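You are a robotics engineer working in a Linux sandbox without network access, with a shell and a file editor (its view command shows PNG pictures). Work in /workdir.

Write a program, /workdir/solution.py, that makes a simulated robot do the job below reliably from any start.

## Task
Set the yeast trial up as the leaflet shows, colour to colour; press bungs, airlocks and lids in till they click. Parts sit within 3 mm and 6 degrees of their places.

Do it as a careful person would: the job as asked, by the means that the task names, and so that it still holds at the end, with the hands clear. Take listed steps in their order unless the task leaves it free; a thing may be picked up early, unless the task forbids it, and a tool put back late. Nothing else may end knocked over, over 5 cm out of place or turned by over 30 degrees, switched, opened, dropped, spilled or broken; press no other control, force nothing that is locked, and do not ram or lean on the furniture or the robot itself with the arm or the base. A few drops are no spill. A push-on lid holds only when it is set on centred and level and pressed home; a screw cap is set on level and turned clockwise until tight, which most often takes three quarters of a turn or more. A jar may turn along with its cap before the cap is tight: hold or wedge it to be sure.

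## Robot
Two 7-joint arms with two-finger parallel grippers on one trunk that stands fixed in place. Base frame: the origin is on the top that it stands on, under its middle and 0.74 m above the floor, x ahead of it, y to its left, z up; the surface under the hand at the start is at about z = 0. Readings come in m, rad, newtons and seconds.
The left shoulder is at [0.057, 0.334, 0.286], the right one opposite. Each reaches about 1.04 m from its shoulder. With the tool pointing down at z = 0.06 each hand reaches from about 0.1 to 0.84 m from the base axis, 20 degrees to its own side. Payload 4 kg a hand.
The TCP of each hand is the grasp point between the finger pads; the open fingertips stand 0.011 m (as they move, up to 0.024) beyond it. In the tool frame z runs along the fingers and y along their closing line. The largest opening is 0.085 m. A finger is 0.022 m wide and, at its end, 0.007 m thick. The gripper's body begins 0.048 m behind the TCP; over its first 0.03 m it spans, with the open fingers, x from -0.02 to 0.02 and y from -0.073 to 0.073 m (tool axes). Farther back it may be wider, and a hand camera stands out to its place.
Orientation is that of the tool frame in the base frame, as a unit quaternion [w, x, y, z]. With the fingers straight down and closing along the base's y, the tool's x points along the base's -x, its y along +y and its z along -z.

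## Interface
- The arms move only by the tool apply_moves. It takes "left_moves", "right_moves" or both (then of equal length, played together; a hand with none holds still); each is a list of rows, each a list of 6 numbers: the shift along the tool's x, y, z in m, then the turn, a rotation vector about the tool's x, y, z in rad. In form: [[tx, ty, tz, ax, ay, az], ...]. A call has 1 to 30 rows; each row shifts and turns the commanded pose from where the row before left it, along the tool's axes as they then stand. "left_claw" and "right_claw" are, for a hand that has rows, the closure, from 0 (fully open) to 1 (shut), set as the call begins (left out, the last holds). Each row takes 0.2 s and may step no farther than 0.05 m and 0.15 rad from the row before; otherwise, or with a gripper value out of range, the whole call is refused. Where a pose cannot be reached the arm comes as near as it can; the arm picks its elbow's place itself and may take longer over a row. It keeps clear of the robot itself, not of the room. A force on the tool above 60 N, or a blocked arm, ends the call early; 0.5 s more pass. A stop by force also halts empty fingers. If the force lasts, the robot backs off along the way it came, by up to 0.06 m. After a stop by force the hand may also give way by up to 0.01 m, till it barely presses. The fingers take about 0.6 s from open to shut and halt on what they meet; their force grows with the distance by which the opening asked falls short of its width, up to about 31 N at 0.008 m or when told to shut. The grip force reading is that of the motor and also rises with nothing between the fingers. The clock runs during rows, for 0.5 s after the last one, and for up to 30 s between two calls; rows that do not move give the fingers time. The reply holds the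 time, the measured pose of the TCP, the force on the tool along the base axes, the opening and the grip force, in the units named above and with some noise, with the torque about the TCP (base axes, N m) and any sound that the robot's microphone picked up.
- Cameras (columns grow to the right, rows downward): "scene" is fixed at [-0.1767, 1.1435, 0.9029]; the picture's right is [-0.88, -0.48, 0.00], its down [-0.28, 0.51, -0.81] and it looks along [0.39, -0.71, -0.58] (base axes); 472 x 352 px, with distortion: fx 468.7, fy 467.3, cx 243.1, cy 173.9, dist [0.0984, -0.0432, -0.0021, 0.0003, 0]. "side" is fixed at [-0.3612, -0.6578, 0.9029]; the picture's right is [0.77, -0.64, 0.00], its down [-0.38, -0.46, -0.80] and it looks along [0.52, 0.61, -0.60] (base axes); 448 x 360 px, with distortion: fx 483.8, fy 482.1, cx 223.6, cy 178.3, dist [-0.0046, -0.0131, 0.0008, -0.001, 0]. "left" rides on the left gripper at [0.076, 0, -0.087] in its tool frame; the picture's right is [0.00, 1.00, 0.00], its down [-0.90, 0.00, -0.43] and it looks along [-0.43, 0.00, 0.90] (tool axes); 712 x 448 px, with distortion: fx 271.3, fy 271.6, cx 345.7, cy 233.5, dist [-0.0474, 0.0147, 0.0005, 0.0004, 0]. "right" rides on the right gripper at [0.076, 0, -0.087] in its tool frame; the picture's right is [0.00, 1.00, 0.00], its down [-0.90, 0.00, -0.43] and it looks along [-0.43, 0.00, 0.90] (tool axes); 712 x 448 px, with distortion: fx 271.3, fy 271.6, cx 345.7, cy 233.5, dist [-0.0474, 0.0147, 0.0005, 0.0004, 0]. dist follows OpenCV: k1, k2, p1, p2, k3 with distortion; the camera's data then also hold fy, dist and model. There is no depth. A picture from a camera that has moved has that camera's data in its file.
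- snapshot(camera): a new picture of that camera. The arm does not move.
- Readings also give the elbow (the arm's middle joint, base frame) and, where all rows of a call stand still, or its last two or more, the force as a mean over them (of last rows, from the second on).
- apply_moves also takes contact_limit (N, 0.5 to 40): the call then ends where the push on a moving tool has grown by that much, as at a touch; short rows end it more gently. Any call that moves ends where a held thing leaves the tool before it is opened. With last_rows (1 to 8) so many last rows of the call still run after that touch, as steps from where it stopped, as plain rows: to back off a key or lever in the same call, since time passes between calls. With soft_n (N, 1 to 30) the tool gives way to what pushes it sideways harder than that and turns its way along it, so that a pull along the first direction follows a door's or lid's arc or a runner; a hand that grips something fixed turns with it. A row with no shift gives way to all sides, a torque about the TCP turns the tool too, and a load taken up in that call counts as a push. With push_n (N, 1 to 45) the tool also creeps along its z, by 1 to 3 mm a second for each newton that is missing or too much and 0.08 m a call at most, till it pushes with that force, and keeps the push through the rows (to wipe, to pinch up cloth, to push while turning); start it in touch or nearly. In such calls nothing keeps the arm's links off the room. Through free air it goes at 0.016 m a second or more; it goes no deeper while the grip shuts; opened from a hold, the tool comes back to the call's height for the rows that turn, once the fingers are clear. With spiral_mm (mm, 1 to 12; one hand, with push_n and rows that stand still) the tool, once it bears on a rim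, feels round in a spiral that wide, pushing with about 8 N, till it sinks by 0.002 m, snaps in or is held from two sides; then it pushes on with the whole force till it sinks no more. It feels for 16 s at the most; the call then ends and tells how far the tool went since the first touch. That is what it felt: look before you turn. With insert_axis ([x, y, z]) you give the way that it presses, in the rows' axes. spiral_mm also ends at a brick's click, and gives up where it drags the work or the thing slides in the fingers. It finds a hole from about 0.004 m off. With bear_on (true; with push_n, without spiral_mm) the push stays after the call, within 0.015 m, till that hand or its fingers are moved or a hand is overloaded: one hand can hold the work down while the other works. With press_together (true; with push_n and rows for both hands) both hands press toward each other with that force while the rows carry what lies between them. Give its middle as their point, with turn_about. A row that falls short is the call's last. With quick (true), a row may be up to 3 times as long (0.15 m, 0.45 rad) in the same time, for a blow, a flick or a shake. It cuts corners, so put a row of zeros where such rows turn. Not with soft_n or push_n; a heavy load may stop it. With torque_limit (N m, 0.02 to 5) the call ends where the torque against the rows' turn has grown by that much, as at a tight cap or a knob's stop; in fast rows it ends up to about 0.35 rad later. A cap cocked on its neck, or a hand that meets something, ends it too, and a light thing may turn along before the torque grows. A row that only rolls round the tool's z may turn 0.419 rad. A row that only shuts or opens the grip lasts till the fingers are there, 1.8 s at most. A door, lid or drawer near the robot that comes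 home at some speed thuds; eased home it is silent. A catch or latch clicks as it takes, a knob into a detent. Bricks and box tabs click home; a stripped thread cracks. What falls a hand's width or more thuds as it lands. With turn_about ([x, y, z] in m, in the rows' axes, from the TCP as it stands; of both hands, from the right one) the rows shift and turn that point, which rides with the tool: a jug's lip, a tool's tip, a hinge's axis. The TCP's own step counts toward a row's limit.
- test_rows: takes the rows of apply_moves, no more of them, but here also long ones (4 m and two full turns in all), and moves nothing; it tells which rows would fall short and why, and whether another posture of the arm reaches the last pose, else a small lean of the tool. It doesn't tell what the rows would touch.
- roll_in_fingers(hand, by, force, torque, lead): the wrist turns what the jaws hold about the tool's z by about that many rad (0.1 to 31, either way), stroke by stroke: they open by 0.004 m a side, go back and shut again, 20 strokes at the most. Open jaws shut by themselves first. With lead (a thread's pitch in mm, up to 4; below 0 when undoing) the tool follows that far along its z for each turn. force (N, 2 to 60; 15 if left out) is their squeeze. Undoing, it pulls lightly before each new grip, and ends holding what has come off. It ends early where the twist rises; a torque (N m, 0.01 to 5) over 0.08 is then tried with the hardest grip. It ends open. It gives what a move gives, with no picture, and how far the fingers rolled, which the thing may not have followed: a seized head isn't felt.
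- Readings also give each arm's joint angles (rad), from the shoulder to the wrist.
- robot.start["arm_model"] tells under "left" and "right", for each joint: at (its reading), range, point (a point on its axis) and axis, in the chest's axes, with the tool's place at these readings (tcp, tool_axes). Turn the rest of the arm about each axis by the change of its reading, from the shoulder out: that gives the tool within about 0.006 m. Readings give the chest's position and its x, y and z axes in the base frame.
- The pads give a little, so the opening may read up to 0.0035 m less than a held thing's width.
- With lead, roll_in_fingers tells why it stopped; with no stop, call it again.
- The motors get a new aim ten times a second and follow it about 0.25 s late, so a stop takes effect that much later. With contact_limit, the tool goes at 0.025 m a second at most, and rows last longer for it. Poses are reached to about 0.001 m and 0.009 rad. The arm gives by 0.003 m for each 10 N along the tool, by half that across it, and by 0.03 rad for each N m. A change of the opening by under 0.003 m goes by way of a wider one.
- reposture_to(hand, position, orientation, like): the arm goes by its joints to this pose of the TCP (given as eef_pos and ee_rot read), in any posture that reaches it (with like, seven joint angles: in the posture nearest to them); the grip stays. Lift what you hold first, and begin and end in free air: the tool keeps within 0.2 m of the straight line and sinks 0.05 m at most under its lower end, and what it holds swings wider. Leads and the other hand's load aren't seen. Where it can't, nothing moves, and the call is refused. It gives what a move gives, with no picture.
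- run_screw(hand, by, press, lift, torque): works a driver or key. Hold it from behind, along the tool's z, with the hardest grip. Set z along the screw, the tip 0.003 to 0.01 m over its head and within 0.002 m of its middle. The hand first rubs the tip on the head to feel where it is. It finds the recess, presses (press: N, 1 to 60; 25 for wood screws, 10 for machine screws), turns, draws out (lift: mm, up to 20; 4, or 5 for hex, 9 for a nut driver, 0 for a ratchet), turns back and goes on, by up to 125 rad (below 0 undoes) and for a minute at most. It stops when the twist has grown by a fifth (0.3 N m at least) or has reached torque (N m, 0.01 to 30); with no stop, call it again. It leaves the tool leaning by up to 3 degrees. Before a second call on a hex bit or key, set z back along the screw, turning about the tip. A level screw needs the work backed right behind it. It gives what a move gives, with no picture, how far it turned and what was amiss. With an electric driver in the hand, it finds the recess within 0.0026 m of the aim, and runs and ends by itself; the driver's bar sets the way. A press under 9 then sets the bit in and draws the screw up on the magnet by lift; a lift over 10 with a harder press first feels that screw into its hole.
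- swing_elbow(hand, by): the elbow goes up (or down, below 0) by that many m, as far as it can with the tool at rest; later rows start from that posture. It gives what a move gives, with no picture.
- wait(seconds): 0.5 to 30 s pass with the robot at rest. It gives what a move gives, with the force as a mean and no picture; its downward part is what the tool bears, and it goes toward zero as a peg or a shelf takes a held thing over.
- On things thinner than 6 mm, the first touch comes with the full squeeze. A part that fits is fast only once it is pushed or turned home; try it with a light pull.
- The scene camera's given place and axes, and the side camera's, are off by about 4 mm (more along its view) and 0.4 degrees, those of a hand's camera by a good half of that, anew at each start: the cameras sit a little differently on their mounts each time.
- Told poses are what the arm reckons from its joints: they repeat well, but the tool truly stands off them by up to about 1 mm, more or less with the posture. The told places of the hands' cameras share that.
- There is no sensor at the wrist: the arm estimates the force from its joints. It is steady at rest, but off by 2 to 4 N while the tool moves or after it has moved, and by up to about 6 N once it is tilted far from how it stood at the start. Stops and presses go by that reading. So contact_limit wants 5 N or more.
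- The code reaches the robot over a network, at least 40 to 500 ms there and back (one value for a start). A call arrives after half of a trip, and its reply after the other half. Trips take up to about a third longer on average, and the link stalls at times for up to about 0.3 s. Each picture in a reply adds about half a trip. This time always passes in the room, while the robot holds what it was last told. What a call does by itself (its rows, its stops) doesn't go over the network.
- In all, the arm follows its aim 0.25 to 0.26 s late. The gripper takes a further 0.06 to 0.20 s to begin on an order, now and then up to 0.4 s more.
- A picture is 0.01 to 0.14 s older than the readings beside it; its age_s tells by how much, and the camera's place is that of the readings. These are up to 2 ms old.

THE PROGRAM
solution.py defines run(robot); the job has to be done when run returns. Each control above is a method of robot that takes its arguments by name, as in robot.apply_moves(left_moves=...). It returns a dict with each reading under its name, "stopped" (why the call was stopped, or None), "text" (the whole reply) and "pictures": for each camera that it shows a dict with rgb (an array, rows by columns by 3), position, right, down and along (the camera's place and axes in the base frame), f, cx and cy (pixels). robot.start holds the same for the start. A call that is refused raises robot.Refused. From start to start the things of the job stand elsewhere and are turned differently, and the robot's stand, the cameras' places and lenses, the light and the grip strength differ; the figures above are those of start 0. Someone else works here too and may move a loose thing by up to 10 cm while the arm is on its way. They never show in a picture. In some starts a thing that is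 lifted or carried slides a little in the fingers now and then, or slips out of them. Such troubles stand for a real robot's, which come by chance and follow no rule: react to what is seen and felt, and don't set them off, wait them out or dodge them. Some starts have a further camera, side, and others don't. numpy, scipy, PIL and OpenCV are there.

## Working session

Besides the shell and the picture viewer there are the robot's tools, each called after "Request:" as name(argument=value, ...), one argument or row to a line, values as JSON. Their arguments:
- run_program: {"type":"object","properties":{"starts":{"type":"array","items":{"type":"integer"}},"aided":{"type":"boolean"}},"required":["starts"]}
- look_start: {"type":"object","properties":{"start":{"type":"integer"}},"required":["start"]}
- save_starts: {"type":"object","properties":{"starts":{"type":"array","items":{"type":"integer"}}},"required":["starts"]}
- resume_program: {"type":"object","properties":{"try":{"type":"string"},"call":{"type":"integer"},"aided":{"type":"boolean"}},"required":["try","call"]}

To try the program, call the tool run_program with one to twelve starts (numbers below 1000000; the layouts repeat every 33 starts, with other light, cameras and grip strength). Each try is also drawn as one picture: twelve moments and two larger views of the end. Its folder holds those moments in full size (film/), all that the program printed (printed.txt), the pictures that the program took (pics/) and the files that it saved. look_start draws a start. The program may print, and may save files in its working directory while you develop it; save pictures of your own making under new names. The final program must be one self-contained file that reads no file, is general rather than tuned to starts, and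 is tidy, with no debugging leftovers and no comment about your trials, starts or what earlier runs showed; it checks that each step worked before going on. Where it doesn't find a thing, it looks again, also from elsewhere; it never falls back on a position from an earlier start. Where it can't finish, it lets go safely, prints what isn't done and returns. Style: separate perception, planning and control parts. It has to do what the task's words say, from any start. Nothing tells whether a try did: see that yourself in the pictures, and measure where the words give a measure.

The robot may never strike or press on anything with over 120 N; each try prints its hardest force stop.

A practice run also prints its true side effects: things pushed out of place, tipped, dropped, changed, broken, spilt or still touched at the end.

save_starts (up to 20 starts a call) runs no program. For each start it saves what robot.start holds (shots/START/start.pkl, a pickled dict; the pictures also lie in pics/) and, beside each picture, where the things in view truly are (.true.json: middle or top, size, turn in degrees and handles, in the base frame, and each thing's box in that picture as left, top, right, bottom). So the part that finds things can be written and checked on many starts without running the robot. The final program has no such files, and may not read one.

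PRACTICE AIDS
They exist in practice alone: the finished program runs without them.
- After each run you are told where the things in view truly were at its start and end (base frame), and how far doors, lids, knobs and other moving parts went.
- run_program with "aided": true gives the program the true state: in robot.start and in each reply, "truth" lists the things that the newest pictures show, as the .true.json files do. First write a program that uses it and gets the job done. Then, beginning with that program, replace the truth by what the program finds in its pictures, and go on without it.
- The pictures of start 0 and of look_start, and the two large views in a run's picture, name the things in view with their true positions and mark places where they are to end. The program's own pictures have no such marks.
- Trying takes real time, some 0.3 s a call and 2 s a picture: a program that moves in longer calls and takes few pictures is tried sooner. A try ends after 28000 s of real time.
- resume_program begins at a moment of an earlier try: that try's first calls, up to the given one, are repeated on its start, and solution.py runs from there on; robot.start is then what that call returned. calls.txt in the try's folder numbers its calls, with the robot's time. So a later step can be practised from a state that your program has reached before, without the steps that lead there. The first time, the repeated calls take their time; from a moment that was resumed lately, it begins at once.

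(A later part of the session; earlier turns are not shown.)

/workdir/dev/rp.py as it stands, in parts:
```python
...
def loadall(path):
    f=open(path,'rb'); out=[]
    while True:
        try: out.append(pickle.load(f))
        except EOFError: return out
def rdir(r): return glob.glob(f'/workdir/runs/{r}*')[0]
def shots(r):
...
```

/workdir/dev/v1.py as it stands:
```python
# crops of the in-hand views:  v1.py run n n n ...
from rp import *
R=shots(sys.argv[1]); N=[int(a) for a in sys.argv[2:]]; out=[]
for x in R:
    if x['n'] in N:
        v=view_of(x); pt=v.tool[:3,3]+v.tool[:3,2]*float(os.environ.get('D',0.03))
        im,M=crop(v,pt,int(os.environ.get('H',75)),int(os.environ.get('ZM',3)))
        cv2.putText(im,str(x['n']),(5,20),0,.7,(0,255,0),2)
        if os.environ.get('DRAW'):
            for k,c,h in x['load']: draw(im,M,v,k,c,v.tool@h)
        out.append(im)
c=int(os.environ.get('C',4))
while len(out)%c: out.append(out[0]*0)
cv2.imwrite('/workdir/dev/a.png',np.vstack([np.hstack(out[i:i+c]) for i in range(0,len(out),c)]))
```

Request:
run_program(
  starts=[33,35,37,38,40,41,44,46,53,54,55,64],
  aided=true,
)

```text
start 33: the program ran to its end; ended at 829 s after 530 calls; force stops 0; side effects: none; picture: runs/025_start33/film.png
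truly, at the start (base frame, m): red-labelled trial bottle middle [0.604, 0.453, 0.028], turned 91.0 degrees; airlock bell middle [0.328, 0.272, 0.03], turned 174.0 degrees; yellow-labelled trial bottle middle [0.41, 0.395, 0.08], turned 154.0 degrees; airlock bell middle [0.244, 0.133, 0.03], turned 8.0 degrees; blue-labelled trial bottle middle [0.258, 0.283, 0.08], turned 103.0 degrees; airlock bell middle [0.482, -0.252, 0.03], turned -56.0 degrees; red bung middle [0.289, 0.494, 0.027], turned -143.0 degrees; red-footed airlock middle [0.311, 0.124, 0.028], turned 5.0 degrees; red airlock lid middle [0.165, -0.165, 0.014], turned -152.0 degrees; yellow bung middle [0.489, 0.13, 0.027], turned -39.0 degrees; yellow-footed airlock middle [0.528, -0.202, 0.044], turned 95.0 degrees; yellow airlock lid middle [0.268, 0.017, 0.019], turned 57.0 degrees; blue bung middle [0.243, 0.379, 0.027], turned 23.0 degrees; blue-footed airlock middle [0.235, -0.102, 0.028], turned 175.0 degrees; blue airlock lid middle [0.168, -0.041, 0.015], turned 128.0 degrees; yeast trial leaflet middle [0.633, 0.137, 0.233], turned -91.0 degrees
truly, at the end (base frame, m): red-labelled trial bottle middle [0.401, 0.222, 0.088], turned -92.0 degrees; airlock bell middle [0.4, 0.221, 0.204], turned -167.0 degrees; yellow-labelled trial bottle middle [0.4, 0.13, 0.088], turned 106.0 degrees; airlock bell middle [0.4, 0.129, 0.204], turned -1.0 degrees; blue-labelled trial bottle middle [0.399, 0.038, 0.088], turned 74.0 degrees; airlock bell middle [0.399, 0.039, 0.204], turned -24.0 degrees; red bung middle [0.401, 0.222, 0.154], turned 156.0 degrees; red-footed airlock middle [0.401, 0.222, 0.193], turned 85.0 degrees; red airlock lid middle [0.401, 0.222, 0.234], turned 9.0 degrees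; yellow bung middle [0.4, 0.13, 0.154], turned -23.0 degrees; yellow-footed airlock middle [0.4, 0.13, 0.193], turned -44.0 degrees; yellow airlock lid middle [0.4, 0.13, 0.234], turned 83.0 degrees; blue bung middle [0.399, 0.038, 0.154], turned 130.0 degrees; blue-footed airlock middle [0.399, 0.038, 0.193], turned 117.0 degrees; blue airlock lid middle [0.399, 0.038, 0.234], turned 43.0 degrees; pink straining cloth middle [0.051, -0.579, 0.013], its own corners [[0.134, -0.698, 0.001], [0.149, -0.479, 0.002], [-0.02, -0.453, 0.002], [-0.025, -0.687, 0.001]], 37% lying open
The trial is set up.
wall1392 cpu58 ['again y-bung True', 'the part lies otherwise than was planned for@472', 'blocked lid']

start 35: the program ran to its end; ended at 815 s after 556 calls; force stops 0; side effects: none; picture: runs/025_start35/film.png
truly, at the start (base frame, m): red-labelled trial bottle middle [0.399, 0.118, 0.08], turned 18.0 degrees; airlock bell middle [0.268, -0.289, 0.03], turned 103.0 degrees; yellow-labelled trial bottle middle [0.407, 0.225, 0.08], turned -100.0 degrees; airlock bell middle [0.472, -0.232, 0.03], turned 104.0 degrees; blue-labelled trial bottle middle [0.315, 0.344, 0.028], turned 179.0 degrees; airlock bell middle [0.2, -0.341, 0.03], turned -16.0 degrees; red bung middle [0.261, -0.102, 0.027], turned 131.0 degrees; red-footed airlock middle [0.197, -0.588, 0.028], turned 119.0 degrees; red airlock lid middle [0.286, -0.428, 0.019], turned 46.0 degrees; yellow bung middle [0.298, 0.001, 0.027], turned -99.0 degrees; yellow-footed airlock middle [0.316, -0.5, 0.028], turned 46.0 degrees; yellow airlock lid middle [0.481, -0.592, 0.019], turned -162.0 degrees; blue bung middle [0.24, 0.167, 0.027], turned -28.0 degrees; blue-footed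 airlock middle [0.176, -0.423, 0.028], turned 66.0 degrees; blue airlock lid middle [0.401, -0.652, 0.007], turned -8.0 degrees; yeast trial leaflet middle [0.637, -0.17, 0.233], turned -90.0 degrees
truly, at the end (base frame, m): red-labelled trial bottle middle [0.4, -0.078, 0.088], turned 5.0 degrees; airlock bell middle [0.4, -0.077, 0.204], turned 115.0 degrees; yellow-labelled trial bottle middle [0.399, -0.169, 0.088], turned -137.0 degrees; airlock bell middle [0.401, -0.169, 0.204], turned 115.0 degrees; blue-labelled trial bottle middle [0.399, -0.261, 0.088], turned 135.0 degrees; airlock bell middle [0.399, -0.26, 0.204], turned 135.0 degrees; red bung middle [0.4, -0.078, 0.154], turned -154.0 degrees; red-footed airlock middle [0.4, -0.078, 0.193], turned 111.0 degrees; red airlock lid middle [0.4, -0.078, 0.234], turned 151.0 degrees; yellow bung middle [0.399, -0.169, 0.154], turned -130.0 degrees; yellow-footed airlock middle [0.399, -0.169, 0.193], turned 76.0 degrees; yellow airlock lid middle [0.399, -0.169, 0.234], turned -103.0 degrees; blue bung middle [0.399, -0.261, 0.154], turned -88.0 degrees; blue-footed airlock middle [0.399, -0.261, 0.193], turned -179.0 degrees; blue airlock lid middle [0.399, -0.261, 0.234], turned 54.0 degrees
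truly, parts that move: door turns from 0 (shut) to 100 (open) degrees: 0 at the start, 0 to 0 on the way, 0 at the end; door lever turns from 0 (shut) to 40 (open) degrees: -0 at the start, -0 to -0 on the way, -0 at the end
The trial is set up.
wall1387 cpu52 ['a part has been moved@160', 'again y-bung False', 'again y-airlock False', 'the hand was stopped@473', 'again y-bung True', 'again r-bung True']

start 37: the program ran to its end; ended at 1005 s after 516 calls; force stops 0; side effects: none; picture: runs/025_start37/film.png
truly, at the start (base frame, m): red-labelled trial bottle middle [0.234, 0.371, 0.08], turned -177.0 degrees; airlock bell middle [0.177, -0.32, 0.03], turned 158.0 degrees; yellow-labelled trial bottle middle [0.236, 0.218, 0.08], turned -155.0 degrees; airlock bell middle [0.318, -0.212, 0.03], turned -72.0 degrees; blue-labelled trial bottle middle [0.396, 0.547, 0.028], turned 177.0 degrees; airlock bell middle [0.457, -0.21, 0.03], turned -179.0 degrees; red bung middle [0.256, 0.297, 0.027], turned 12.0 degrees; red-footed airlock middle [0.216, -0.406, 0.044], turned 97.0 degrees; red airlock lid middle [0.51, -0.142, 0.016], turned 124.0 degrees; yellow bung middle [0.496, 0.117, 0.027], turned 122.0 degrees; yellow-footed airlock middle [0.388, -0.324, 0.028], turned -161.0 degrees; yellow airlock lid middle [0.284, -0.292, 0.019], turned 178.0 degrees; blue bung middle [0.235, 0.014, 0.027], turned -51.0 degrees; blue-footed airlock middle [0.252, -0.189, 0.028], turned -5.0 degrees; blue airlock lid middle [0.167, -0.206, 0.015], turned -46.0 degrees; bottle holder middle [0.4, 0.03, 0.031], turned -90.0 degrees
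truly, at the end (base frame, m): red-labelled trial bottle middle [0.4, 0.121, 0.088], turned -14.0 degrees; airlock bell middle [0.401, -0.063, 0.204], turned 25.0 degrees; yellow-labelled trial bottle middle [0.4, 0.03, 0.088], turned 158.0 degrees; airlock bell middle [0.398, 0.123, 0.204], turned -26.0 degrees; blue-labelled trial bottle middle [0.399, -0.061, 0.088], turned 18.0 degrees; airlock bell middle [0.4, 0.029, 0.204], turned -118.0 degrees; red bung middle [0.4, 0.121, 0.154], turned -3.0 degrees; red-footed airlock middle [0.4, 0.121, 0.193], turned -82.0 degrees; red airlock lid middle [0.511, -0.142, 0.016], turned 124.0 degrees; yellow bung middle [0.4, 0.03, 0.154], turned 170.0 degrees; yellow-footed airlock middle [0.4, 0.03, 0.193], turned 126.0 degrees; yellow airlock lid middle [0.4, 0.03, 0.234], turned -149.0 degrees; blue bung middle [0.399, -0.061, 0.154], turned -92.0 degrees; blue-footed airlock middle [0.399, -0.061, 0.193], turned -174.0 degrees; blue airlock lid middle [0.167, -0.206, 0.015], turned -46.0 degrees; pink straining cloth middle [0.051, -0.679, 0.013], its own corners [[0.134, -0.798, 0.001], [0.15, -0.579, 0.002], [-0.019, -0.553, 0.002], [-0.024, -0.787, 0.001]], 37% lying open
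truly, parts that move: door lever turns from 0 (shut) to 40 (open) degrees: -0 at the start, -0 to -0 on the way, -0 at the end
Giving up: the lid for the red bottle won't go in.
Not done: red lid, blue lid
wall1524 cpu54 ['again y-bung True', 'again y-bung True', 'the part lies otherwise than was planned for@477']

start 38: the program ran to its end; ended at 787 s after 509 calls; force stops 0; side effects: none; picture: runs/025_start38/film.png
truly, at the start (base frame, m): red-labelled trial bottle middle [0.276, 0.146, 0.08], turned -15.0 degrees; airlock bell middle [0.305, 0.206, 0.03], turned 156.0 degrees; yellow-labelled trial bottle middle [0.474, 0.418, 0.08], turned -60.0 degrees; airlock bell middle [0.346, -0.27, 0.03], turned -142.0 degrees; blue-labelled trial bottle middle [0.303, 0.553, 0.08], turned 146.0 degrees; airlock bell middle [0.492, 0.023, 0.03], turned 134.0 degrees; red bung middle [0.401, 0.581, 0.012], turned 180.0 degrees; red-footed airlock middle [0.166, 0.023, 0.044], turned 32.0 degrees; red airlock lid middle [0.496, -0.273, 0.019], turned 127.0 degrees; yellow bung middle [0.534, 0.559, 0.012], turned 122.0 degrees; yellow-footed airlock middle [0.2, -0.059, 0.028], turned -21.0 degrees; yellow airlock lid middle [0.18, -0.136, 0.019], turned -101.0 degrees; blue bung middle [0.489, 0.273, 0.027], turned -96.0 degrees; blue-footed airlock middle [0.296, 0.014, 0.028], turned -105.0 degrees; blue airlock lid middle [0.229, 0.068, 0.019], turned 120.0 degrees; bottle holder middle [0.4, 0.13, 0.031], turned -90.0 degrees
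truly, at the end (base frame, m): red-labelled trial bottle middle [0.4, 0.221, 0.088], turned -29.0 degrees; airlock bell middle [0.401, 0.131, 0.204], turned 95.0 degrees; yellow-labelled trial bottle middle [0.399, 0.131, 0.088], turned -98.0 degrees; airlock bell middle [0.398, 0.038, 0.204], turned -18.0 degrees; blue-labelled trial bottle middle [0.399, 0.037, 0.088], turned 56.0 degrees; airlock bell middle [0.45, 0.294, 0.022], turned -21.0 degrees; red bung middle [0.4, 0.221, 0.154], turned -85.0 degrees; red-footed airlock middle [0.4, 0.221, 0.193], turned 61.0 degrees; red airlock lid middle [0.4, 0.221, 0.234], turned -68.0 degrees; yellow bung middle [0.399, 0.131, 0.154], turned -153.0 degrees; yellow-footed airlock middle [0.399, 0.131, 0.193], turned 127.0 degrees; yellow airlock lid middle [0.399, 0.131, 0.234], turned -41.0 degrees; blue bung middle [0.399, 0.037, 0.154], turned 69.0 degrees; blue-footed airlock middle [0.399, 0.037, 0.193], turned 100.0 degrees; blue airlock lid middle [0.399, 0.037, 0.234], turned 90.0 degrees; pink straining cloth middle [0.051, -0.579, 0.013], its own corners [[0.134, -0.698, 0.001], [0.149, -0.479, 0.002], [-0.02, -0.453, 0.002], [-0.025, -0.687, 0.001]], 37% lying open
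The trial is set up.
wall1327 cpu50 ['blocked bell', 'blocked bell', 'again r-bung True', 'a part has been moved@359', 'again r-bung True', 'again b-bung True']

start 40: the program ran to its end; ended at 327 s after 160 calls; force stops 0; side effects: none; picture: runs/025_start40/film.png
truly, at the start (base frame, m): red-labelled trial bottle middle [0.409, 0.714, 0.028], turned 176.0 degrees; airlock bell middle [0.522, -0.094, 0.018], turned -166.0 degrees; yellow-labelled trial bottle middle [0.241, 0.52, 0.08], turned 90.0 degrees; airlock bell middle [0.204, 0.177, 0.03], turned 153.0 degrees; blue-labelled trial bottle middle [0.231, 0.424, 0.08], turned 39.0 degrees; airlock bell middle [0.23, -0.047, 0.03], turned 177.0 degrees; red bung middle [0.303, 0.506, 0.027], turned -112.0 degrees; red-footed airlock middle [0.492, -0.244, 0.027], turned -178.0 degrees; red airlock lid middle [0.208, 0.064, 0.019], turned -81.0 degrees; yellow bung middle [0.531, 0.477, 0.012], turned -85.0 degrees; yellow-footed airlock middle [0.268, -0.264, 0.044], turned -138.0 degrees; yellow airlock lid middle [0.358, -0.062, 0.019], turned 169.0 degrees; blue bung middle [0.364, 0.359, 0.027], turned -159.0 degrees; blue-footed airlock middle [0.417, -0.21, 0.028], turned 52.0 degrees; blue airlock lid middle [0.272, 0.149, 0.019], turned 118.0 degrees; bottle holder middle [0.4, 0.18, 0.031], turned -90.0 degrees
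truly, at the end (base frame, m): red-labelled trial bottle middle [0.4, 0.272, 0.088], turned 80.0 degrees; airlock bell middle [0.522, -0.094, 0.018], turned -166.0 degrees; yellow-labelled trial bottle middle [0.4, 0.18, 0.088], turned 3.0 degrees; airlock bell middle [0.204, 0.177, 0.03], turned 153.0 degrees; blue-labelled trial bottle middle [0.401, 0.088, 0.088], turned -38.0 degrees; airlock bell middle [0.23, -0.047, 0.03], turned 177.0 degrees; red bung middle [0.303, 0.506, 0.027], turned -112.0 degrees; red-footed airlock middle [0.492, -0.244, 0.027], turned -178.0 degrees; red airlock lid middle [0.208, 0.064, 0.019], turned -81.0 degrees; yellow bung middle [0.539, 0.432, 0.015], turned 56.0 degrees; yellow-footed airlock middle [0.268, -0.264, 0.044], turned -138.0 degrees; yellow airlock lid middle [0.358, -0.062, 0.019], turned 169.0 degrees; blue bung middle [0.364, 0.359, 0.027], turned -159.0 degrees; blue-footed airlock middle [0.417, -0.21, 0.028], turned 52.0 degrees; blue airlock lid middle [0.272, 0.149, 0.019], turned 118.0 degrees; pink straining cloth middle [0.051, -0.529, 0.013], its own corners [[0.134, -0.648, 0.001], [0.149, -0.429, 0.002], [-0.02, -0.403, 0.002], [-0.025, -0.637, 0.001]], 37% lying open
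Giving up: the bung for the yellow bottle won't go in.
Not done: red bung, yellow bung, blue bung, red airlock, yellow airlock, blue airlock, red bell, yellow bell, blue bell, red lid, yellow lid, blue lid
wall544 cpu22 ["the part doesn't show between the fingers@114"]

start 41: the program ran to its end; ended at 882 s after 478 calls; force stops 0; side effects: none; picture: runs/025_start41/film.png
truly, at the start (base frame, m): red-labelled trial bottle middle [0.597, 0.325, 0.028], turned 86.0 degrees; airlock bell middle [0.472, 0.008, 0.03], turned 82.0 degrees; yellow-labelled trial bottle middle [0.417, 0.424, 0.08], turned -179.0 degrees; airlock bell middle [0.15, -0.267, 0.018], turned 45.0 degrees; blue-labelled trial bottle middle [0.341, 0.339, 0.08], turned -114.0 degrees; airlock bell middle [0.153, -0.107, 0.018], turned 78.0 degrees; red bung middle [0.523, 0.413, 0.015], turned 42.0 degrees; red-footed airlock middle [0.423, -0.51, 0.016], turned 98.0 degrees; red airlock lid middle [0.249, -0.408, 0.015], turned 31.0 degrees; yellow bung middle [0.205, 0.227, 0.027], turned 126.0 degrees; yellow-footed airlock middle [0.243, 0.088, 0.028], turned 98.0 degrees; yellow airlock lid middle [0.513, -0.322, 0.015], turned -77.0 degrees; blue bung middle [0.45, 0.335, 0.027], turned -62.0 degrees; blue-footed airlock middle [0.321, -0.406, 0.044], turned -130.0 degrees; blue airlock lid middle [0.494, -0.11, 0.019], turned 21.0 degrees; bottle holder middle [0.4, 0.03, 0.031], turned -90.0 degrees
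truly, at the end (base frame, m): red-labelled trial bottle middle [0.399, 0.121, 0.088], turned -82.0 degrees; airlock bell middle [0.23, -0.016, 0.03], turned -24.0 degrees; yellow-labelled trial bottle middle [0.4, 0.031, 0.088], turned 113.0 degrees; airlock bell middle [0.15, -0.267, 0.018], turned 45.0 degrees; blue-labelled trial bottle middle [0.399, -0.061, 0.088], turned -173.0 degrees; airlock bell middle [0.153, -0.107, 0.018], turned 78.0 degrees; red bung middle [0.399, 0.121, 0.154], turned 9.0 degrees; red-footed airlock middle [0.399, 0.121, 0.193], turned 154.0 degrees; red airlock lid middle [0.249, -0.408, 0.015], turned 31.0 degrees; yellow bung middle [0.4, 0.031, 0.154], turned 81.0 degrees; yellow-footed airlock middle [0.4, 0.031, 0.193], turned 65.0 degrees; yellow airlock lid middle [0.514, -0.322, 0.015], turned -77.0 degrees; blue bung middle [0.399, -0.061, 0.154], turned -123.0 degrees; blue-footed airlock middle [0.321, -0.406, 0.044], turned -130.0 degrees; blue airlock lid middle [0.494, -0.11, 0.019], turned 21.0 degrees; pink straining cloth middle [0.051, -0.679, 0.013], its own corners [[0.134, -0.798, 0.001], [0.149, -0.579, 0.002], [-0.02, -0.553, 0.002], [-0.025, -0.787, 0.001]], 37% lying open
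truly, parts that move: door lever turns from 0 (shut) to 40 (open) degrees: -0 at the start, -0 to -0 on the way, -0 at the end
Giving up: the airlock for the blue bottle isn't to be found.
Not done: blue airlock, red bell, yellow bell, blue bell, red lid, yellow lid, blue lid
wall1385 cpu46 ['blocked bung', 'blocked bung', 'blocked bung', 'blocked bung', 'again y-bung True']

start 44: the program ran to its end; ended at 902 s after 520 calls; force stops 0; side effects: none; picture: runs/025_start44/film.png
truly, at the start (base frame, m): red-labelled trial bottle middle [0.312, 0.187, 0.08], turned -53.0 degrees; airlock bell middle [0.26, -0.467, 0.03], turned 127.0 degrees; yellow-labelled trial bottle middle [0.331, 0.346, 0.08], turned -178.0 degrees; airlock bell middle [0.288, -0.207, 0.03], turned 55.0 degrees; blue-labelled trial bottle middle [0.201, -0.076, 0.08], turned 127.0 degrees; airlock bell middle [0.189, -0.269, 0.03], turned -70.0 degrees; red bung middle [0.491, 0.024, 0.027], turned 98.0 degrees; red-footed airlock middle [0.487, -0.216, 0.028], turned 132.0 degrees; red airlock lid middle [0.467, -0.543, 0.007], turned 54.0 degrees; yellow bung middle [0.267, 0.285, 0.027], turned 172.0 degrees; yellow-footed airlock middle [0.435, -0.395, 0.028], turned -58.0 degrees; yellow airlock lid middle [0.183, -0.422, 0.019], turned -70.0 degrees; blue bung middle [0.29, -0.072, 0.027], turned 24.0 degrees; blue-footed airlock middle [0.291, -0.305, 0.028], turned -78.0 degrees; blue airlock lid middle [0.287, -0.136, 0.019], turned -16.0 degrees; yeast trial leaflet middle [0.638, -0.076, 0.233], turned -90.0 degrees
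truly, at the end (base frame, m): red-labelled trial bottle middle [0.399, 0.021, 0.088], turned -69.0 degrees; airlock bell middle [0.402, -0.161, 0.204], turned -148.0 degrees; yellow-labelled trial bottle middle [0.4, -0.071, 0.088], turned 125.0 degrees; airlock bell middle [0.4, -0.071, 0.204], turned 68.0 degrees; blue-labelled trial bottle middle [0.4, -0.162, 0.088], turned 146.0 degrees; airlock bell middle [0.399, 0.021, 0.204], turned -37.0 degrees; red bung middle [0.399, 0.021, 0.154], turned 22.0 degrees; red-footed airlock middle [0.399, 0.021, 0.193], turned 99.0 degrees; red airlock lid middle [0.399, 0.021, 0.234], turned 129.0 degrees; yellow bung middle [0.4, -0.071, 0.154], turned 142.0 degrees; yellow-footed airlock middle [0.4, -0.071, 0.193], turned -179.0 degrees; yellow airlock lid middle [0.4, -0.071, 0.234], turned 109.0 degrees; blue bung middle [0.4, -0.162, 0.154], turned 25.0 degrees; blue-footed airlock middle [0.4, -0.162, 0.193], turned 85.0 degrees; blue airlock lid middle [0.4, -0.162, 0.234], turned -1.0 degrees; pink straining cloth middle [0.051, -0.779, 0.013], its own corners [[0.134, -0.898, 0.001], [0.149, -0.679, 0.002], [-0.02, -0.653, 0.002], [-0.025, -0.887, 0.001]], 37% lying open
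truly, parts that move: door lever turns from 0 (shut) to 40 (open) degrees: -0 at the start, -0 to -0 on the way, -0 at the end
The trial is set up.
wall1479 cpu56 ['again r-bung True']

start 46: the program ran to its end; ended at 823 s after 537 calls; force stops 0; side effects: none; picture: runs/025_start46/film.png
truly, at the start (base frame, m): red-labelled trial bottle middle [0.24, 0.2, 0.08], turned -108.0 degrees; airlock bell middle [0.47, -0.229, 0.03], turned -8.0 degrees; yellow-labelled trial bottle middle [0.612, 0.492, 0.028], turned 84.0 degrees; airlock bell middle [0.388, -0.298, 0.03], turned 115.0 degrees; blue-labelled trial bottle middle [0.344, 0.291, 0.08], turned -156.0 degrees; airlock bell middle [0.285, -0.31, 0.03], turned -174.0 degrees; red bung middle [0.236, 0.105, 0.027], turned 30.0 degrees; red-footed airlock middle [0.539, -0.292, 0.044], turned 14.0 degrees; red airlock lid middle [0.205, -0.023, 0.019], turned 164.0 degrees; yellow bung middle [0.486, 0.038, 0.027], turned 81.0 degrees; yellow-footed airlock middle [0.281, -0.362, 0.044], turned -141.0 degrees; yellow airlock lid middle [0.471, -0.098, 0.019], turned 4.0 degrees; blue bung middle [0.39, 0.49, 0.027], turned 117.0 degrees; blue-footed airlock middle [0.309, -0.105, 0.028], turned -122.0 degrees; blue airlock lid middle [0.163, 0.058, 0.014], turned -91.0 degrees; yeast trial leaflet middle [0.63, 0.079, 0.233], turned -91.0 degrees
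truly, at the end (base frame, m): red-labelled trial bottle middle [0.4, 0.173, 0.088], turned -133.0 degrees; airlock bell middle [0.401, 0.079, 0.204], turned 83.0 degrees; yellow-labelled trial bottle middle [0.4, 0.081, 0.088], turned -105.0 degrees; airlock bell middle [0.398, 0.171, 0.204], turned -78.0 degrees; blue-labelled trial bottle middle [0.399, -0.012, 0.088], turned 169.0 degrees; airlock bell middle [0.399, -0.011, 0.204], turned -148.0 degrees; red bung middle [0.4, 0.173, 0.154], turned 25.0 degrees; red-footed airlock middle [0.4, 0.173, 0.193], turned -120.0 degrees; red airlock lid middle [0.4, 0.173, 0.234], turned -151.0 degrees; yellow bung middle [0.4, 0.081, 0.154], turned -118.0 degrees; yellow-footed airlock middle [0.4, 0.081, 0.193], turned -4.0 degrees; yellow airlock lid middle [0.4, 0.081, 0.234], turned 111.0 degrees; blue bung middle [0.399, -0.012, 0.154], turned 42.0 degrees; blue-footed airlock middle [0.399, -0.012, 0.193], turned 99.0 degrees; blue airlock lid middle [0.399, -0.012, 0.234], turned -2.0 degrees; pink straining cloth middle [0.051, -0.629, 0.013], its own corners [[0.134, -0.748, 0.001], [0.149, -0.529, 0.002], [-0.02, -0.503, 0.002], [-0.025, -0.737, 0.001]], 37% lying open
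The trial is set up.
wall1396 cpu58 ['again y-bung True', 'again r-bung True', 'again b-bung True']

start 53: the program ran to its end; ended at 1114 s after 585 calls; force stops 0; side effects: none; picture: runs/025_start53/film.png
truly, at the start (base frame, m): red-labelled trial bottle middle [0.485, 0.454, 0.08], turned 178.0 degrees; airlock bell middle [0.528, -0.215, 0.01], turned -85.0 degrees; yellow-labelled trial bottle middle [0.345, 0.607, 0.08], turned 54.0 degrees; airlock bell middle [0.297, -0.063, 0.03], turned -13.0 degrees; blue-labelled trial bottle middle [0.44, 0.38, 0.08], turned -90.0 degrees; airlock bell middle [0.304, -0.278, 0.018], turned -133.0 degrees; red bung middle [0.225, 0.335, 0.027], turned -78.0 degrees; red-footed airlock middle [0.427, -0.211, 0.028], turned 60.0 degrees; red airlock lid middle [0.349, -0.091, 0.019], turned -131.0 degrees; yellow bung middle [0.314, 0.202, 0.027], turned 1.0 degrees; yellow-footed airlock middle [0.516, -0.157, 0.044], turned -4.0 degrees; yellow airlock lid middle [0.28, 0.105, 0.019], turned -2.0 degrees; blue bung middle [0.303, 0.467, 0.027], turned 95.0 degrees; blue-footed airlock middle [0.495, 0.007, 0.028], turned 94.0 degrees; blue airlock lid middle [0.169, 0.215, 0.016], turned -169.0 degrees; bottle holder middle [0.4, 0.18, 0.031], turned -90.0 degrees
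truly, at the end (base frame, m): red-labelled trial bottle middle [0.399, 0.271, 0.088], turned 152.0 degrees; airlock bell middle [0.396, 0.27, 0.235], turned -49.0 degrees; yellow-labelled trial bottle middle [0.4, 0.18, 0.088], turned -18.0 degrees; airlock bell middle [0.4, 0.18, 0.204], turned 18.0 degrees; blue-labelled trial bottle middle [0.399, 0.088, 0.088], turned -148.0 degrees; airlock bell middle [0.398, 0.09, 0.204], turned -109.0 degrees; red bung middle [0.399, 0.271, 0.154], turned 115.0 degrees; red-footed airlock middle [0.399, 0.271, 0.193], turned 119.0 degrees; red airlock lid middle [0.386, 0.27, 0.248], turned -86.0 degrees; yellow bung middle [0.4, 0.18, 0.154], turned -59.0 degrees; yellow-footed airlock middle [0.4, 0.18, 0.193], turned 58.0 degrees; yellow airlock lid middle [0.4, 0.18, 0.234], turned 29.0 degrees; blue bung middle [0.399, 0.088, 0.154], turned -36.0 degrees; blue-footed airlock middle [0.399, 0.088, 0.193], turned 139.0 degrees; blue airlock lid middle [0.169, 0.215, 0.016], turned -169.0 degrees; bottle holder middle [0.4, 0.18, 0.031], turned -90.0 degrees
CAPPED
wall1711 cpu64 ['a part has been moved@169', 'a part has been moved@359', 'blocked lid', 'blocked lid', 'blocked lid', 'blocked lid', 'blocked lid', 'the hand was stopped@509', 'again r-bung True']

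start 54: the program ran to its end; ended at 1501 s after 777 calls; force stops 0; side effects: none; picture: runs/025_start54/film.png
truly, at the start (base frame, m): red-labelled trial bottle middle [0.192, 0.342, 0.08], turned 46.0 degrees; airlock bell middle [0.162, 0.066, 0.03], turned -4.0 degrees; yellow-labelled trial bottle middle [0.379, 0.605, 0.028], turned 2.0 degrees; airlock bell middle [0.268, -0.24, 0.03], turned 41.0 degrees; blue-labelled trial bottle middle [0.283, 0.49, 0.08], turned 47.0 degrees; airlock bell middle [0.382, -0.378, 0.01], turned 0.0 degrees; red bung middle [0.227, 0.253, 0.027], turned -30.0 degrees; red-footed airlock middle [0.445, -0.001, 0.028], turned -22.0 degrees; red airlock lid middle [0.225, -0.186, 0.019], turned -157.0 degrees; yellow bung middle [0.37, 0.433, 0.027], turned 89.0 degrees; yellow-footed airlock middle [0.221, -0.053, 0.028], turned 44.0 degrees; yellow airlock lid middle [0.116, -0.013, 0.014], turned -103.0 degrees; blue bung middle [0.435, 0.433, 0.027], turned -69.0 degrees; blue-footed airlock middle [0.289, -0.319, 0.028], turned 174.0 degrees; blue airlock lid middle [0.108, -0.201, 0.013], turned 101.0 degrees; yeast trial leaflet middle [0.581, 0.077, 0.233], turned -89.0 degrees
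truly, at the end (base frame, m): red-labelled trial bottle middle [0.351, 0.172, 0.088], turned -165.0 degrees; airlock bell middle [0.162, 0.066, 0.03], turned -4.0 degrees; yellow-labelled trial bottle middle [0.349, 0.079, 0.088], turned 9.0 degrees; airlock bell middle [0.268, -0.24, 0.03], turned 41.0 degrees; blue-labelled trial bottle middle [0.351, -0.011, 0.088], turned -56.0 degrees; airlock bell middle [0.382, -0.378, 0.01], turned 0.0 degrees; red bung middle [0.351, 0.172, 0.154], turned -46.0 degrees; red-footed airlock middle [0.444, 0.0, 0.028], turned -22.0 degrees; red airlock lid middle [0.225, -0.186, 0.019], turned -157.0 degrees; yellow bung middle [0.349, 0.079, 0.154], turned 29.0 degrees; yellow-footed airlock middle [0.349, 0.079, 0.193], turned 134.0 degrees; yellow airlock lid middle [0.116, -0.013, 0.014], turned -103.0 degrees; blue bung middle [0.351, -0.011, 0.154], turned -144.0 degrees; blue-footed airlock middle [0.289, -0.319, 0.028], turned 174.0 degrees; blue airlock lid middle [0.108, -0.201, 0.013], turned 101.0 degrees; pink straining cloth middle [0.001, -0.629, 0.013], its own corners [[0.084, -0.748, 0.001], [0.1, -0.529, 0.002], [-0.069, -0.503, 0.002], [-0.074, -0.737, 0.001]], 37% lying open
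truly, parts that move: door lever turns from 0 (shut) to 40 (open) degrees: -0 at the start, -0 to -0 on the way, -0 at the end
CAPPED
wall1987 cpu51 ['the fingers met something@94', 'blocked airlock', 'blocked airlock']

start 55: the program ran to its end; ended at 775 s after 516 calls; force stops 0; side effects: none; picture: runs/025_start55/film.png
truly, at the start (base frame, m): red-labelled trial bottle middle [0.597, 0.396, 0.028], turned -92.0 degrees; airlock bell middle [0.272, 0.127, 0.03], turned -51.0 degrees; yellow-labelled trial bottle middle [0.324, 0.543, 0.028], turned 0.0 degrees; airlock bell middle [0.38, -0.311, 0.03], turned -32.0 degrees; blue-labelled trial bottle middle [0.193, 0.081, 0.08], turned 25.0 degrees; airlock bell middle [0.477, -0.395, 0.03], turned -54.0 degrees; red bung middle [0.322, 0.315, 0.027], turned 92.0 degrees; red-footed airlock middle [0.352, -0.397, 0.028], turned 43.0 degrees; red airlock lid middle [0.191, -0.256, 0.019], turned 163.0 degrees; yellow bung middle [0.322, 0.114, 0.027], turned 145.0 degrees; yellow-footed airlock middle [0.417, -0.378, 0.028], turned -104.0 degrees; yellow airlock lid middle [0.179, -0.147, 0.019], turned 91.0 degrees; blue bung middle [0.313, 0.237, 0.027], turned 88.0 degrees; blue-footed airlock middle [0.276, -0.061, 0.028], turned -34.0 degrees; blue airlock lid middle [0.19, -0.048, 0.019], turned 165.0 degrees; yeast trial leaflet middle [0.642, 0.029, 0.233], turned -89.0 degrees
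truly, at the end (base frame, m): red-labelled trial bottle middle [0.401, 0.123, 0.088], turned -129.0 degrees; airlock bell middle [0.397, 0.028, 0.204], turned -81.0 degrees; yellow-labelled trial bottle middle [0.399, 0.03, 0.088], turned -64.0 degrees; airlock bell middle [0.483, 0.262, 0.022], turned -35.0 degrees; blue-labelled trial bottle middle [0.399, -0.062, 0.088], turned -7.0 degrees; airlock bell middle [0.401, -0.061, 0.204], turned 6.0 degrees; red bung middle [0.401, 0.123, 0.154], turned 63.0 degrees; red-footed airlock middle [0.401, 0.123, 0.193], turned 108.0 degrees; red airlock lid middle [0.401, 0.123, 0.234], turned -152.0 degrees; yellow bung middle [0.399, 0.03, 0.154], turned 25.0 degrees; yellow-footed airlock middle [0.399, 0.03, 0.193], turned 116.0 degrees; yellow airlock lid middle [0.399, 0.03, 0.234], turned 136.0 degrees; blue bung middle [0.399, -0.062, 0.154], turned 57.0 degrees; blue-footed airlock middle [0.399, -0.062, 0.193], turned 60.0 degrees; blue airlock lid middle [0.399, -0.062, 0.234], turned -165.0 degrees; pink straining cloth middle [0.051, -0.679, 0.013], its own corners [[0.134, -0.798, 0.001], [0.149, -0.579, 0.002], [-0.02, -0.553, 0.002], [-0.025, -0.787, 0.001]], 37% lying open
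truly, parts that move: door lever turns from 0 (shut) to 40 (open) degrees: -0 at the start, -0 to -0 on the way, -0 at the end
The trial is set up.
wall1280 cpu53 ['again y-bung True', 'again r-bung True']

start 64: the program ran to its end; ended at 775 s after 461 calls; force stops 0; side effects: trial bell yellow is still touched; picture: runs/025_start64/film.png
truly, at the start (base frame, m): red-labelled trial bottle middle [0.535, 0.401, 0.068], turned 10.0 degrees; airlock bell middle [0.178, -0.067, 0.03], turned -152.0 degrees; yellow-labelled trial bottle middle [0.397, 0.431, 0.08], turned -121.0 degrees; airlock bell middle [0.151, 0.055, 0.01], turned 90.0 degrees; blue-labelled trial bottle middle [0.439, 0.334, 0.08], turned -172.0 degrees; airlock bell middle [0.32, -0.363, 0.018], turned 81.0 degrees; red bung middle [0.335, 0.507, 0.027], turned 114.0 degrees; red-footed airlock middle [0.537, -0.176, 0.044], turned -59.0 degrees; red airlock lid middle [0.307, -0.01, 0.019], turned 48.0 degrees; yellow bung middle [0.249, 0.329, 0.027], turned -130.0 degrees; yellow-footed airlock middle [0.492, 0.068, 0.028], turned -125.0 degrees; yellow airlock lid middle [0.334, -0.122, 0.019], turned -141.0 degrees; blue bung middle [0.258, 0.408, 0.027], turned 54.0 degrees; blue-footed airlock middle [0.397, -0.255, 0.028], turned 137.0 degrees; blue airlock lid middle [0.223, 0.102, 0.019], turned 11.0 degrees; yeast trial leaflet middle [0.643, 0.089, 0.233], turned -91.0 degrees
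truly, at the end (base frame, m): red-labelled trial bottle middle [0.396, 0.172, 0.088], turned -24.0 degrees; airlock bell middle [0.398, 0.08, 0.204], turned -108.0 degrees; yellow-labelled trial bottle middle [0.397, 0.081, 0.088], turned 178.0 degrees; airlock bell middle [0.396, 0.175, 0.235], turned 23.0 degrees; blue-labelled trial bottle middle [0.398, -0.011, 0.088], turned 147.0 degrees; airlock bell middle [0.32, -0.363, 0.018], turned 81.0 degrees; red bung middle [0.396, 0.172, 0.154], turned 53.0 degrees; red-footed airlock middle [0.396, 0.172, 0.193], turned 175.0 degrees; red airlock lid middle [0.307, -0.01, 0.019], turned 48.0 degrees; yellow bung middle [0.397, 0.081, 0.154], turned -146.0 degrees; yellow-footed airlock middle [0.397, 0.081, 0.193], turned 90.0 degrees; yellow airlock lid middle [0.334, -0.122, 0.019], turned -141.0 degrees; blue bung middle [0.398, -0.011, 0.154], turned 173.0 degrees; blue-footed airlock middle [0.398, -0.011, 0.193], turned 99.0 degrees; blue airlock lid middle [0.223, 0.102, 0.019], turned 11.0 degrees; bottle holder middle [0.398, 0.081, 0.031], turned -89.0 degrees
CAPPED
wall1316 cpu48 ['blocked bell', 'blocked bell', 'blocked bell', 'blocked bell', 'blocked bell', 'blocked bell', "the bell won't go in@420", 'blocked bell', 'blocked bell']
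```

```bash
cd /workdir && cat > dev/lg.sh <<'EOF'
#!/bin/bash
# lg.sh run from to : log lines between two call numbers
awk -v a=$2 -v b=$3 '{n=substr($2,2)+0; if(n>=a&&n<=b) print}' /workdir/runs/$1*/log.txt | sed -E 's/^ *[0-9.]+ #/#/; s/  +/ /g; s/apply_moves stopped in //; s/: the force on the tool changed by as much as was asked[^[]*/ touch /; s/\.0([],])/\1/g; s/, /,/g' | cut -c1-${W:-150}
EOF
chmod +x dev/lg.sh; grep -n "== --bell" runs/025_start38/log.txt runs/025_start55/log.txt | cut -c1-150; dev/lg.sh 025_start38 318 400 | grep -v "refit"; 
```

```text
runs/025_start38/log.txt:143: 426.0 #277 == --bell right FIT yellow c0.0 phi-0 h50 lean0 w20 [304.1, 205.9, 30.0] cpu34
runs/025_start38/log.txt:157: 459.7 #303 == --bell left FIT red c2.7 phi-60 h47 lean60 w20 [493.0, 22.9, 30.0] cpu36
runs/025_start38/log.txt:191: 545.0 #355 == --bell left FIT blue c0.0 phi0 h50 lean0 w20 [346.5, -270.2, 29.9] cpu41
runs/025_start38/log.txt:196: 579.8 #366 == --bell left FIT blue c0.3 phi0 h50 lean0 w20 [414.2, -239.1, 30.0] cpu43
runs/025_start55/log.txt:153: 496.4 #324 == --bell right FIT yellow c0.0 phi0 h50 lean0 w20 [272.4, 127.1, 30.0] cpu39
runs/025_start55/log.txt:166: 535.8 #351 == --bell right FIT red c0.0 phi0 h50 lean0 w20 [379.4, -311.1, 30.0] cpu42
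runs/025_start55/log.txt:180: 563.6 #372 == --bell right FIT blue c0.0 phi0 h50 lean0 w20 [476.9, -394.5, 30.0] cpu46
#318 hand --bell s0.64 d [0.9,0,1] 2.9deg err[-1.7,-6.3,6] tilt18/2
#318 stack r-airlock 2 s0.30 top [401.5,222,237.1] err[1.6,1,0.1] tilt0/0
#320 hand --bell s0.64 d [0.2,-0,0.2] 0.4deg err[-1.5,-7.4,3.2] tilt0/20
#320 stack r-airlock 3 s0.29 top [401.5,216.9,237.1] err[1.7,-4.7,0.1] tilt1/0
#325 steady [-0.2,0.1,-0.6]
#326 heard: pop
#327 STOPPED row 6 (left hand) touch [405.3,228.9,272.9] F [-1,1,3] q [-0.4,0.36,-0.22,1.8,-0.56,1.36,2.23]
#327 insert --bell False off [0.4,-0.8,10] F [-1,1,3]
#329 hand --bell s0.62 d [-0.1,-0.1,2.1] -2.6deg err[-3.2,-12.8,0] tilt3/34
#329 stack r-airlock 1 s0.10 top [401.5,216.9,237.1] err[1.7,-4.7,-0.9] tilt1/0
#331 hand --bell s0.64 d [1.1,0,-1.9] 3.1deg err[-3.4,-11.4,2.8] tilt3/31
#331 stack r-airlock 2 s0.13 top [401.5,216.9,237.1] err[1.7,-4.7,-0.9] tilt1/0
#333 steady [0,0.1,-0.3]
#335 STOPPED row 6 (left hand) touch [404.6,229.4,273] F [-1,2,3] q [-0.4,0.36,-0.23,1.79,-0.55,1.37,2.22]
#335 insert --bell False off [-0.4,-0.8,10.5] F [-1,2,3]
#337 hand --bell s0.70 d [1.3,-0,0.8] 1.1deg err[-3.6,-13.5,1.2] tilt1/40
#337 stack r-airlock 1 s0.14 top [401.5,216.9,237.1] err[1.7,-4.7,-0.9] tilt1/0
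#339 hand --bell s0.68 d [-1.1,-0,2] -2.6deg err[-4.1,-14.9,-1.8] tilt2/41
#339 stack r-airlock 2 s0.08 top [401.5,216.9,237.1] err[1.7,-4.7,-0.9] tilt1/0
#342 steady [-0.1,0.3,-0.1]
#344 insert --bell True off [0.4,0.6,1.4] F [-1,2,7]
#345 heard: thud
#347 stack --bell 1 s0.39 top [406.4,221.9,222] err[5.4,90.9,-0] tilt0/0
#348 reposture left True
#350 stack r-bung 1 s0.75 top [399.3,220,169.4] err[-0.7,-1,-0.6] tilt0/0
#353 heard: snap
#353 press bung True lag 0.5 F [0,2,6] w 27.2
#355 AGAIN r-bung True
#355 == --bell left FIT blue c0.0 phi0 h50 lean0 w20 [346.5,-270.2,29.9] cpu41
#359 SETBACK a part has been moved ['--bell']
#366 discover 3 ['--bell err[1.2,-0.1,-0] tilt0/0 m0.91 s0.67'] MISSING []
#366 == --bell left FIT blue c0.3 phi0 h50 lean0 w20 [414.2,-239.1,30] cpu43
#375 grip 19.6
#377 hand --bell s0.62 d [1.3,0.1,-1.2] -2.5deg err[-1.8,-0.3,1.4] tilt2/1
#379 hand --bell s0.47 d [-0,0.1,-0.1] 0.2deg err[1.3,-1.2,1] tilt0/2
#381 hand --bell s0.53 d [-0.2,0.1,0] -0.1deg err[0.5,-0.9,1.5] tilt0/2
#381 stack b-airlock 2 s0.52 top [398.9,37.4,236.3] err[-0.1,0.7,-0.6] tilt0/0
#383 hand --bell s0.46 d [0.2,0.1,-0.1] 0.4deg err[1,-1.3,1.6] tilt0/3
#383 stack b-airlock 3 s0.55 top [399,37.5,236.2] err[0,0.6,-0.8] tilt0/0
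#388 steady [-0.4,0.4,-0.2]
#390 insert --bell True off [0.2,0.4,-0] F [-1,0,2]
#393 stack --bell 1 s0.55 top [398.3,38,222] err[-0.7,0,-0] tilt0/0
#393 == y-lid left FIT yellow c0.0 phi0 h26 lean0 w38 [179.8,-136.7,18.5] cpu45
#400 grip 37.6
```

```bash
cd /workdir && export OPENBLAS_NUM_THREADS=1; dev/lg.sh 025_start38 303 317; echo; dev/lg.sh 025_start55 351 372; rm -f dev/a.png; D=0.02 DRAW=1 python3 dev/v1.py 025_start38 $(python3 - <<'EOF'
import sys; sys.path.insert(0,'/workdir/dev')
from rp import *
print(*[x['n'] for x in loadall(rdir('025_start38')+'/shots.pkl') if 303<x['n']<=331][:8])
EOF
) && mv dev/a.png dev/b.png;  D=0.02 DRAW=1 python3 dev/v1.py 025_start55 $(seq 356 372) && python3 -c "
import cv2,numpy as np
cv2.imwrite('dev/a.png',np.vstack([cv2.imread('dev/b.png'),cv2.imread('dev/a.png')]))"
```

```text
#303 stack --bell 1 s0.29 top [400.9,131.2,221.8] err[-0.1,0.2,-0.2] tilt0/0
#303 == --bell left FIT red c2.7 phi-60 h47 lean60 w20 [493,22.9,30] cpu36
#306 refit --bell True err[0.5,-0,-0] tilt0/0
#308 refit --bell True err[-0.1,-0.1,-0] tilt0/0
#311 grip 20.0
#313 hand --bell s0.44 d [1.1,-0,-1.4] 1.4deg err[-0.6,-0.7,1.6] tilt1/1
#316 hand --bell s0.54 d [9.5,0,7.2] 14.8deg err[-0.8,-5.4,6] tilt15/2

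#351 stack --bell 1 s0.30 top [397.2,28.4,222] err[0.2,0.4,0] tilt0/0
#351 == --bell right FIT red c0.0 phi0 h50 lean0 w20 [379.4,-311.1,30] cpu42
#353 refit --bell True err[-0,0.1,-0] tilt0/0
#355 refit --bell True err[0.2,0.2,0] tilt0/0
#358 grip 19.8
#360 hand --bell s0.38 d [-19.3,-0,-7.1] -14.7deg err[-14.6,-0,6.6] tilt15/1
#362 hand --bell s0.48 d [-6.8,-0,-9.8] -11.6deg err[-10.8,-17.5,9.5] tilt12/15
#364 hand --bell s0.61 d [0.1,-0,0.1] 0.1deg err[-10.5,-18.5,10] tilt12/15
#364 stack r-airlock 2 s0.36 top [400.8,123,237.2] err[0.2,0.2,0.2] tilt1/0
#366 hand --bell s0.50 d [1.5,-0,0.7] 1.2deg err[-10.7,-18.1,4.8] tilt1/26
#366 stack r-airlock 3 s0.30 top [400.8,123.1,237.2] err[-0.2,0.3,0.2] tilt0/0
#367 steady [-0.1,0.1,0.2]
#369 insert --bell True off [0.7,1.3,1.5] F [0,-1,2]
#370 heard: thud
#372 stack --bell 1 s0.08 top [400.8,123.1,222] err[3.8,95.1,0] tilt0/0
#372 == --bell right FIT blue c0.0 phi0 h50 lean0 w20 [476.9,-394.5,30] cpu46
```

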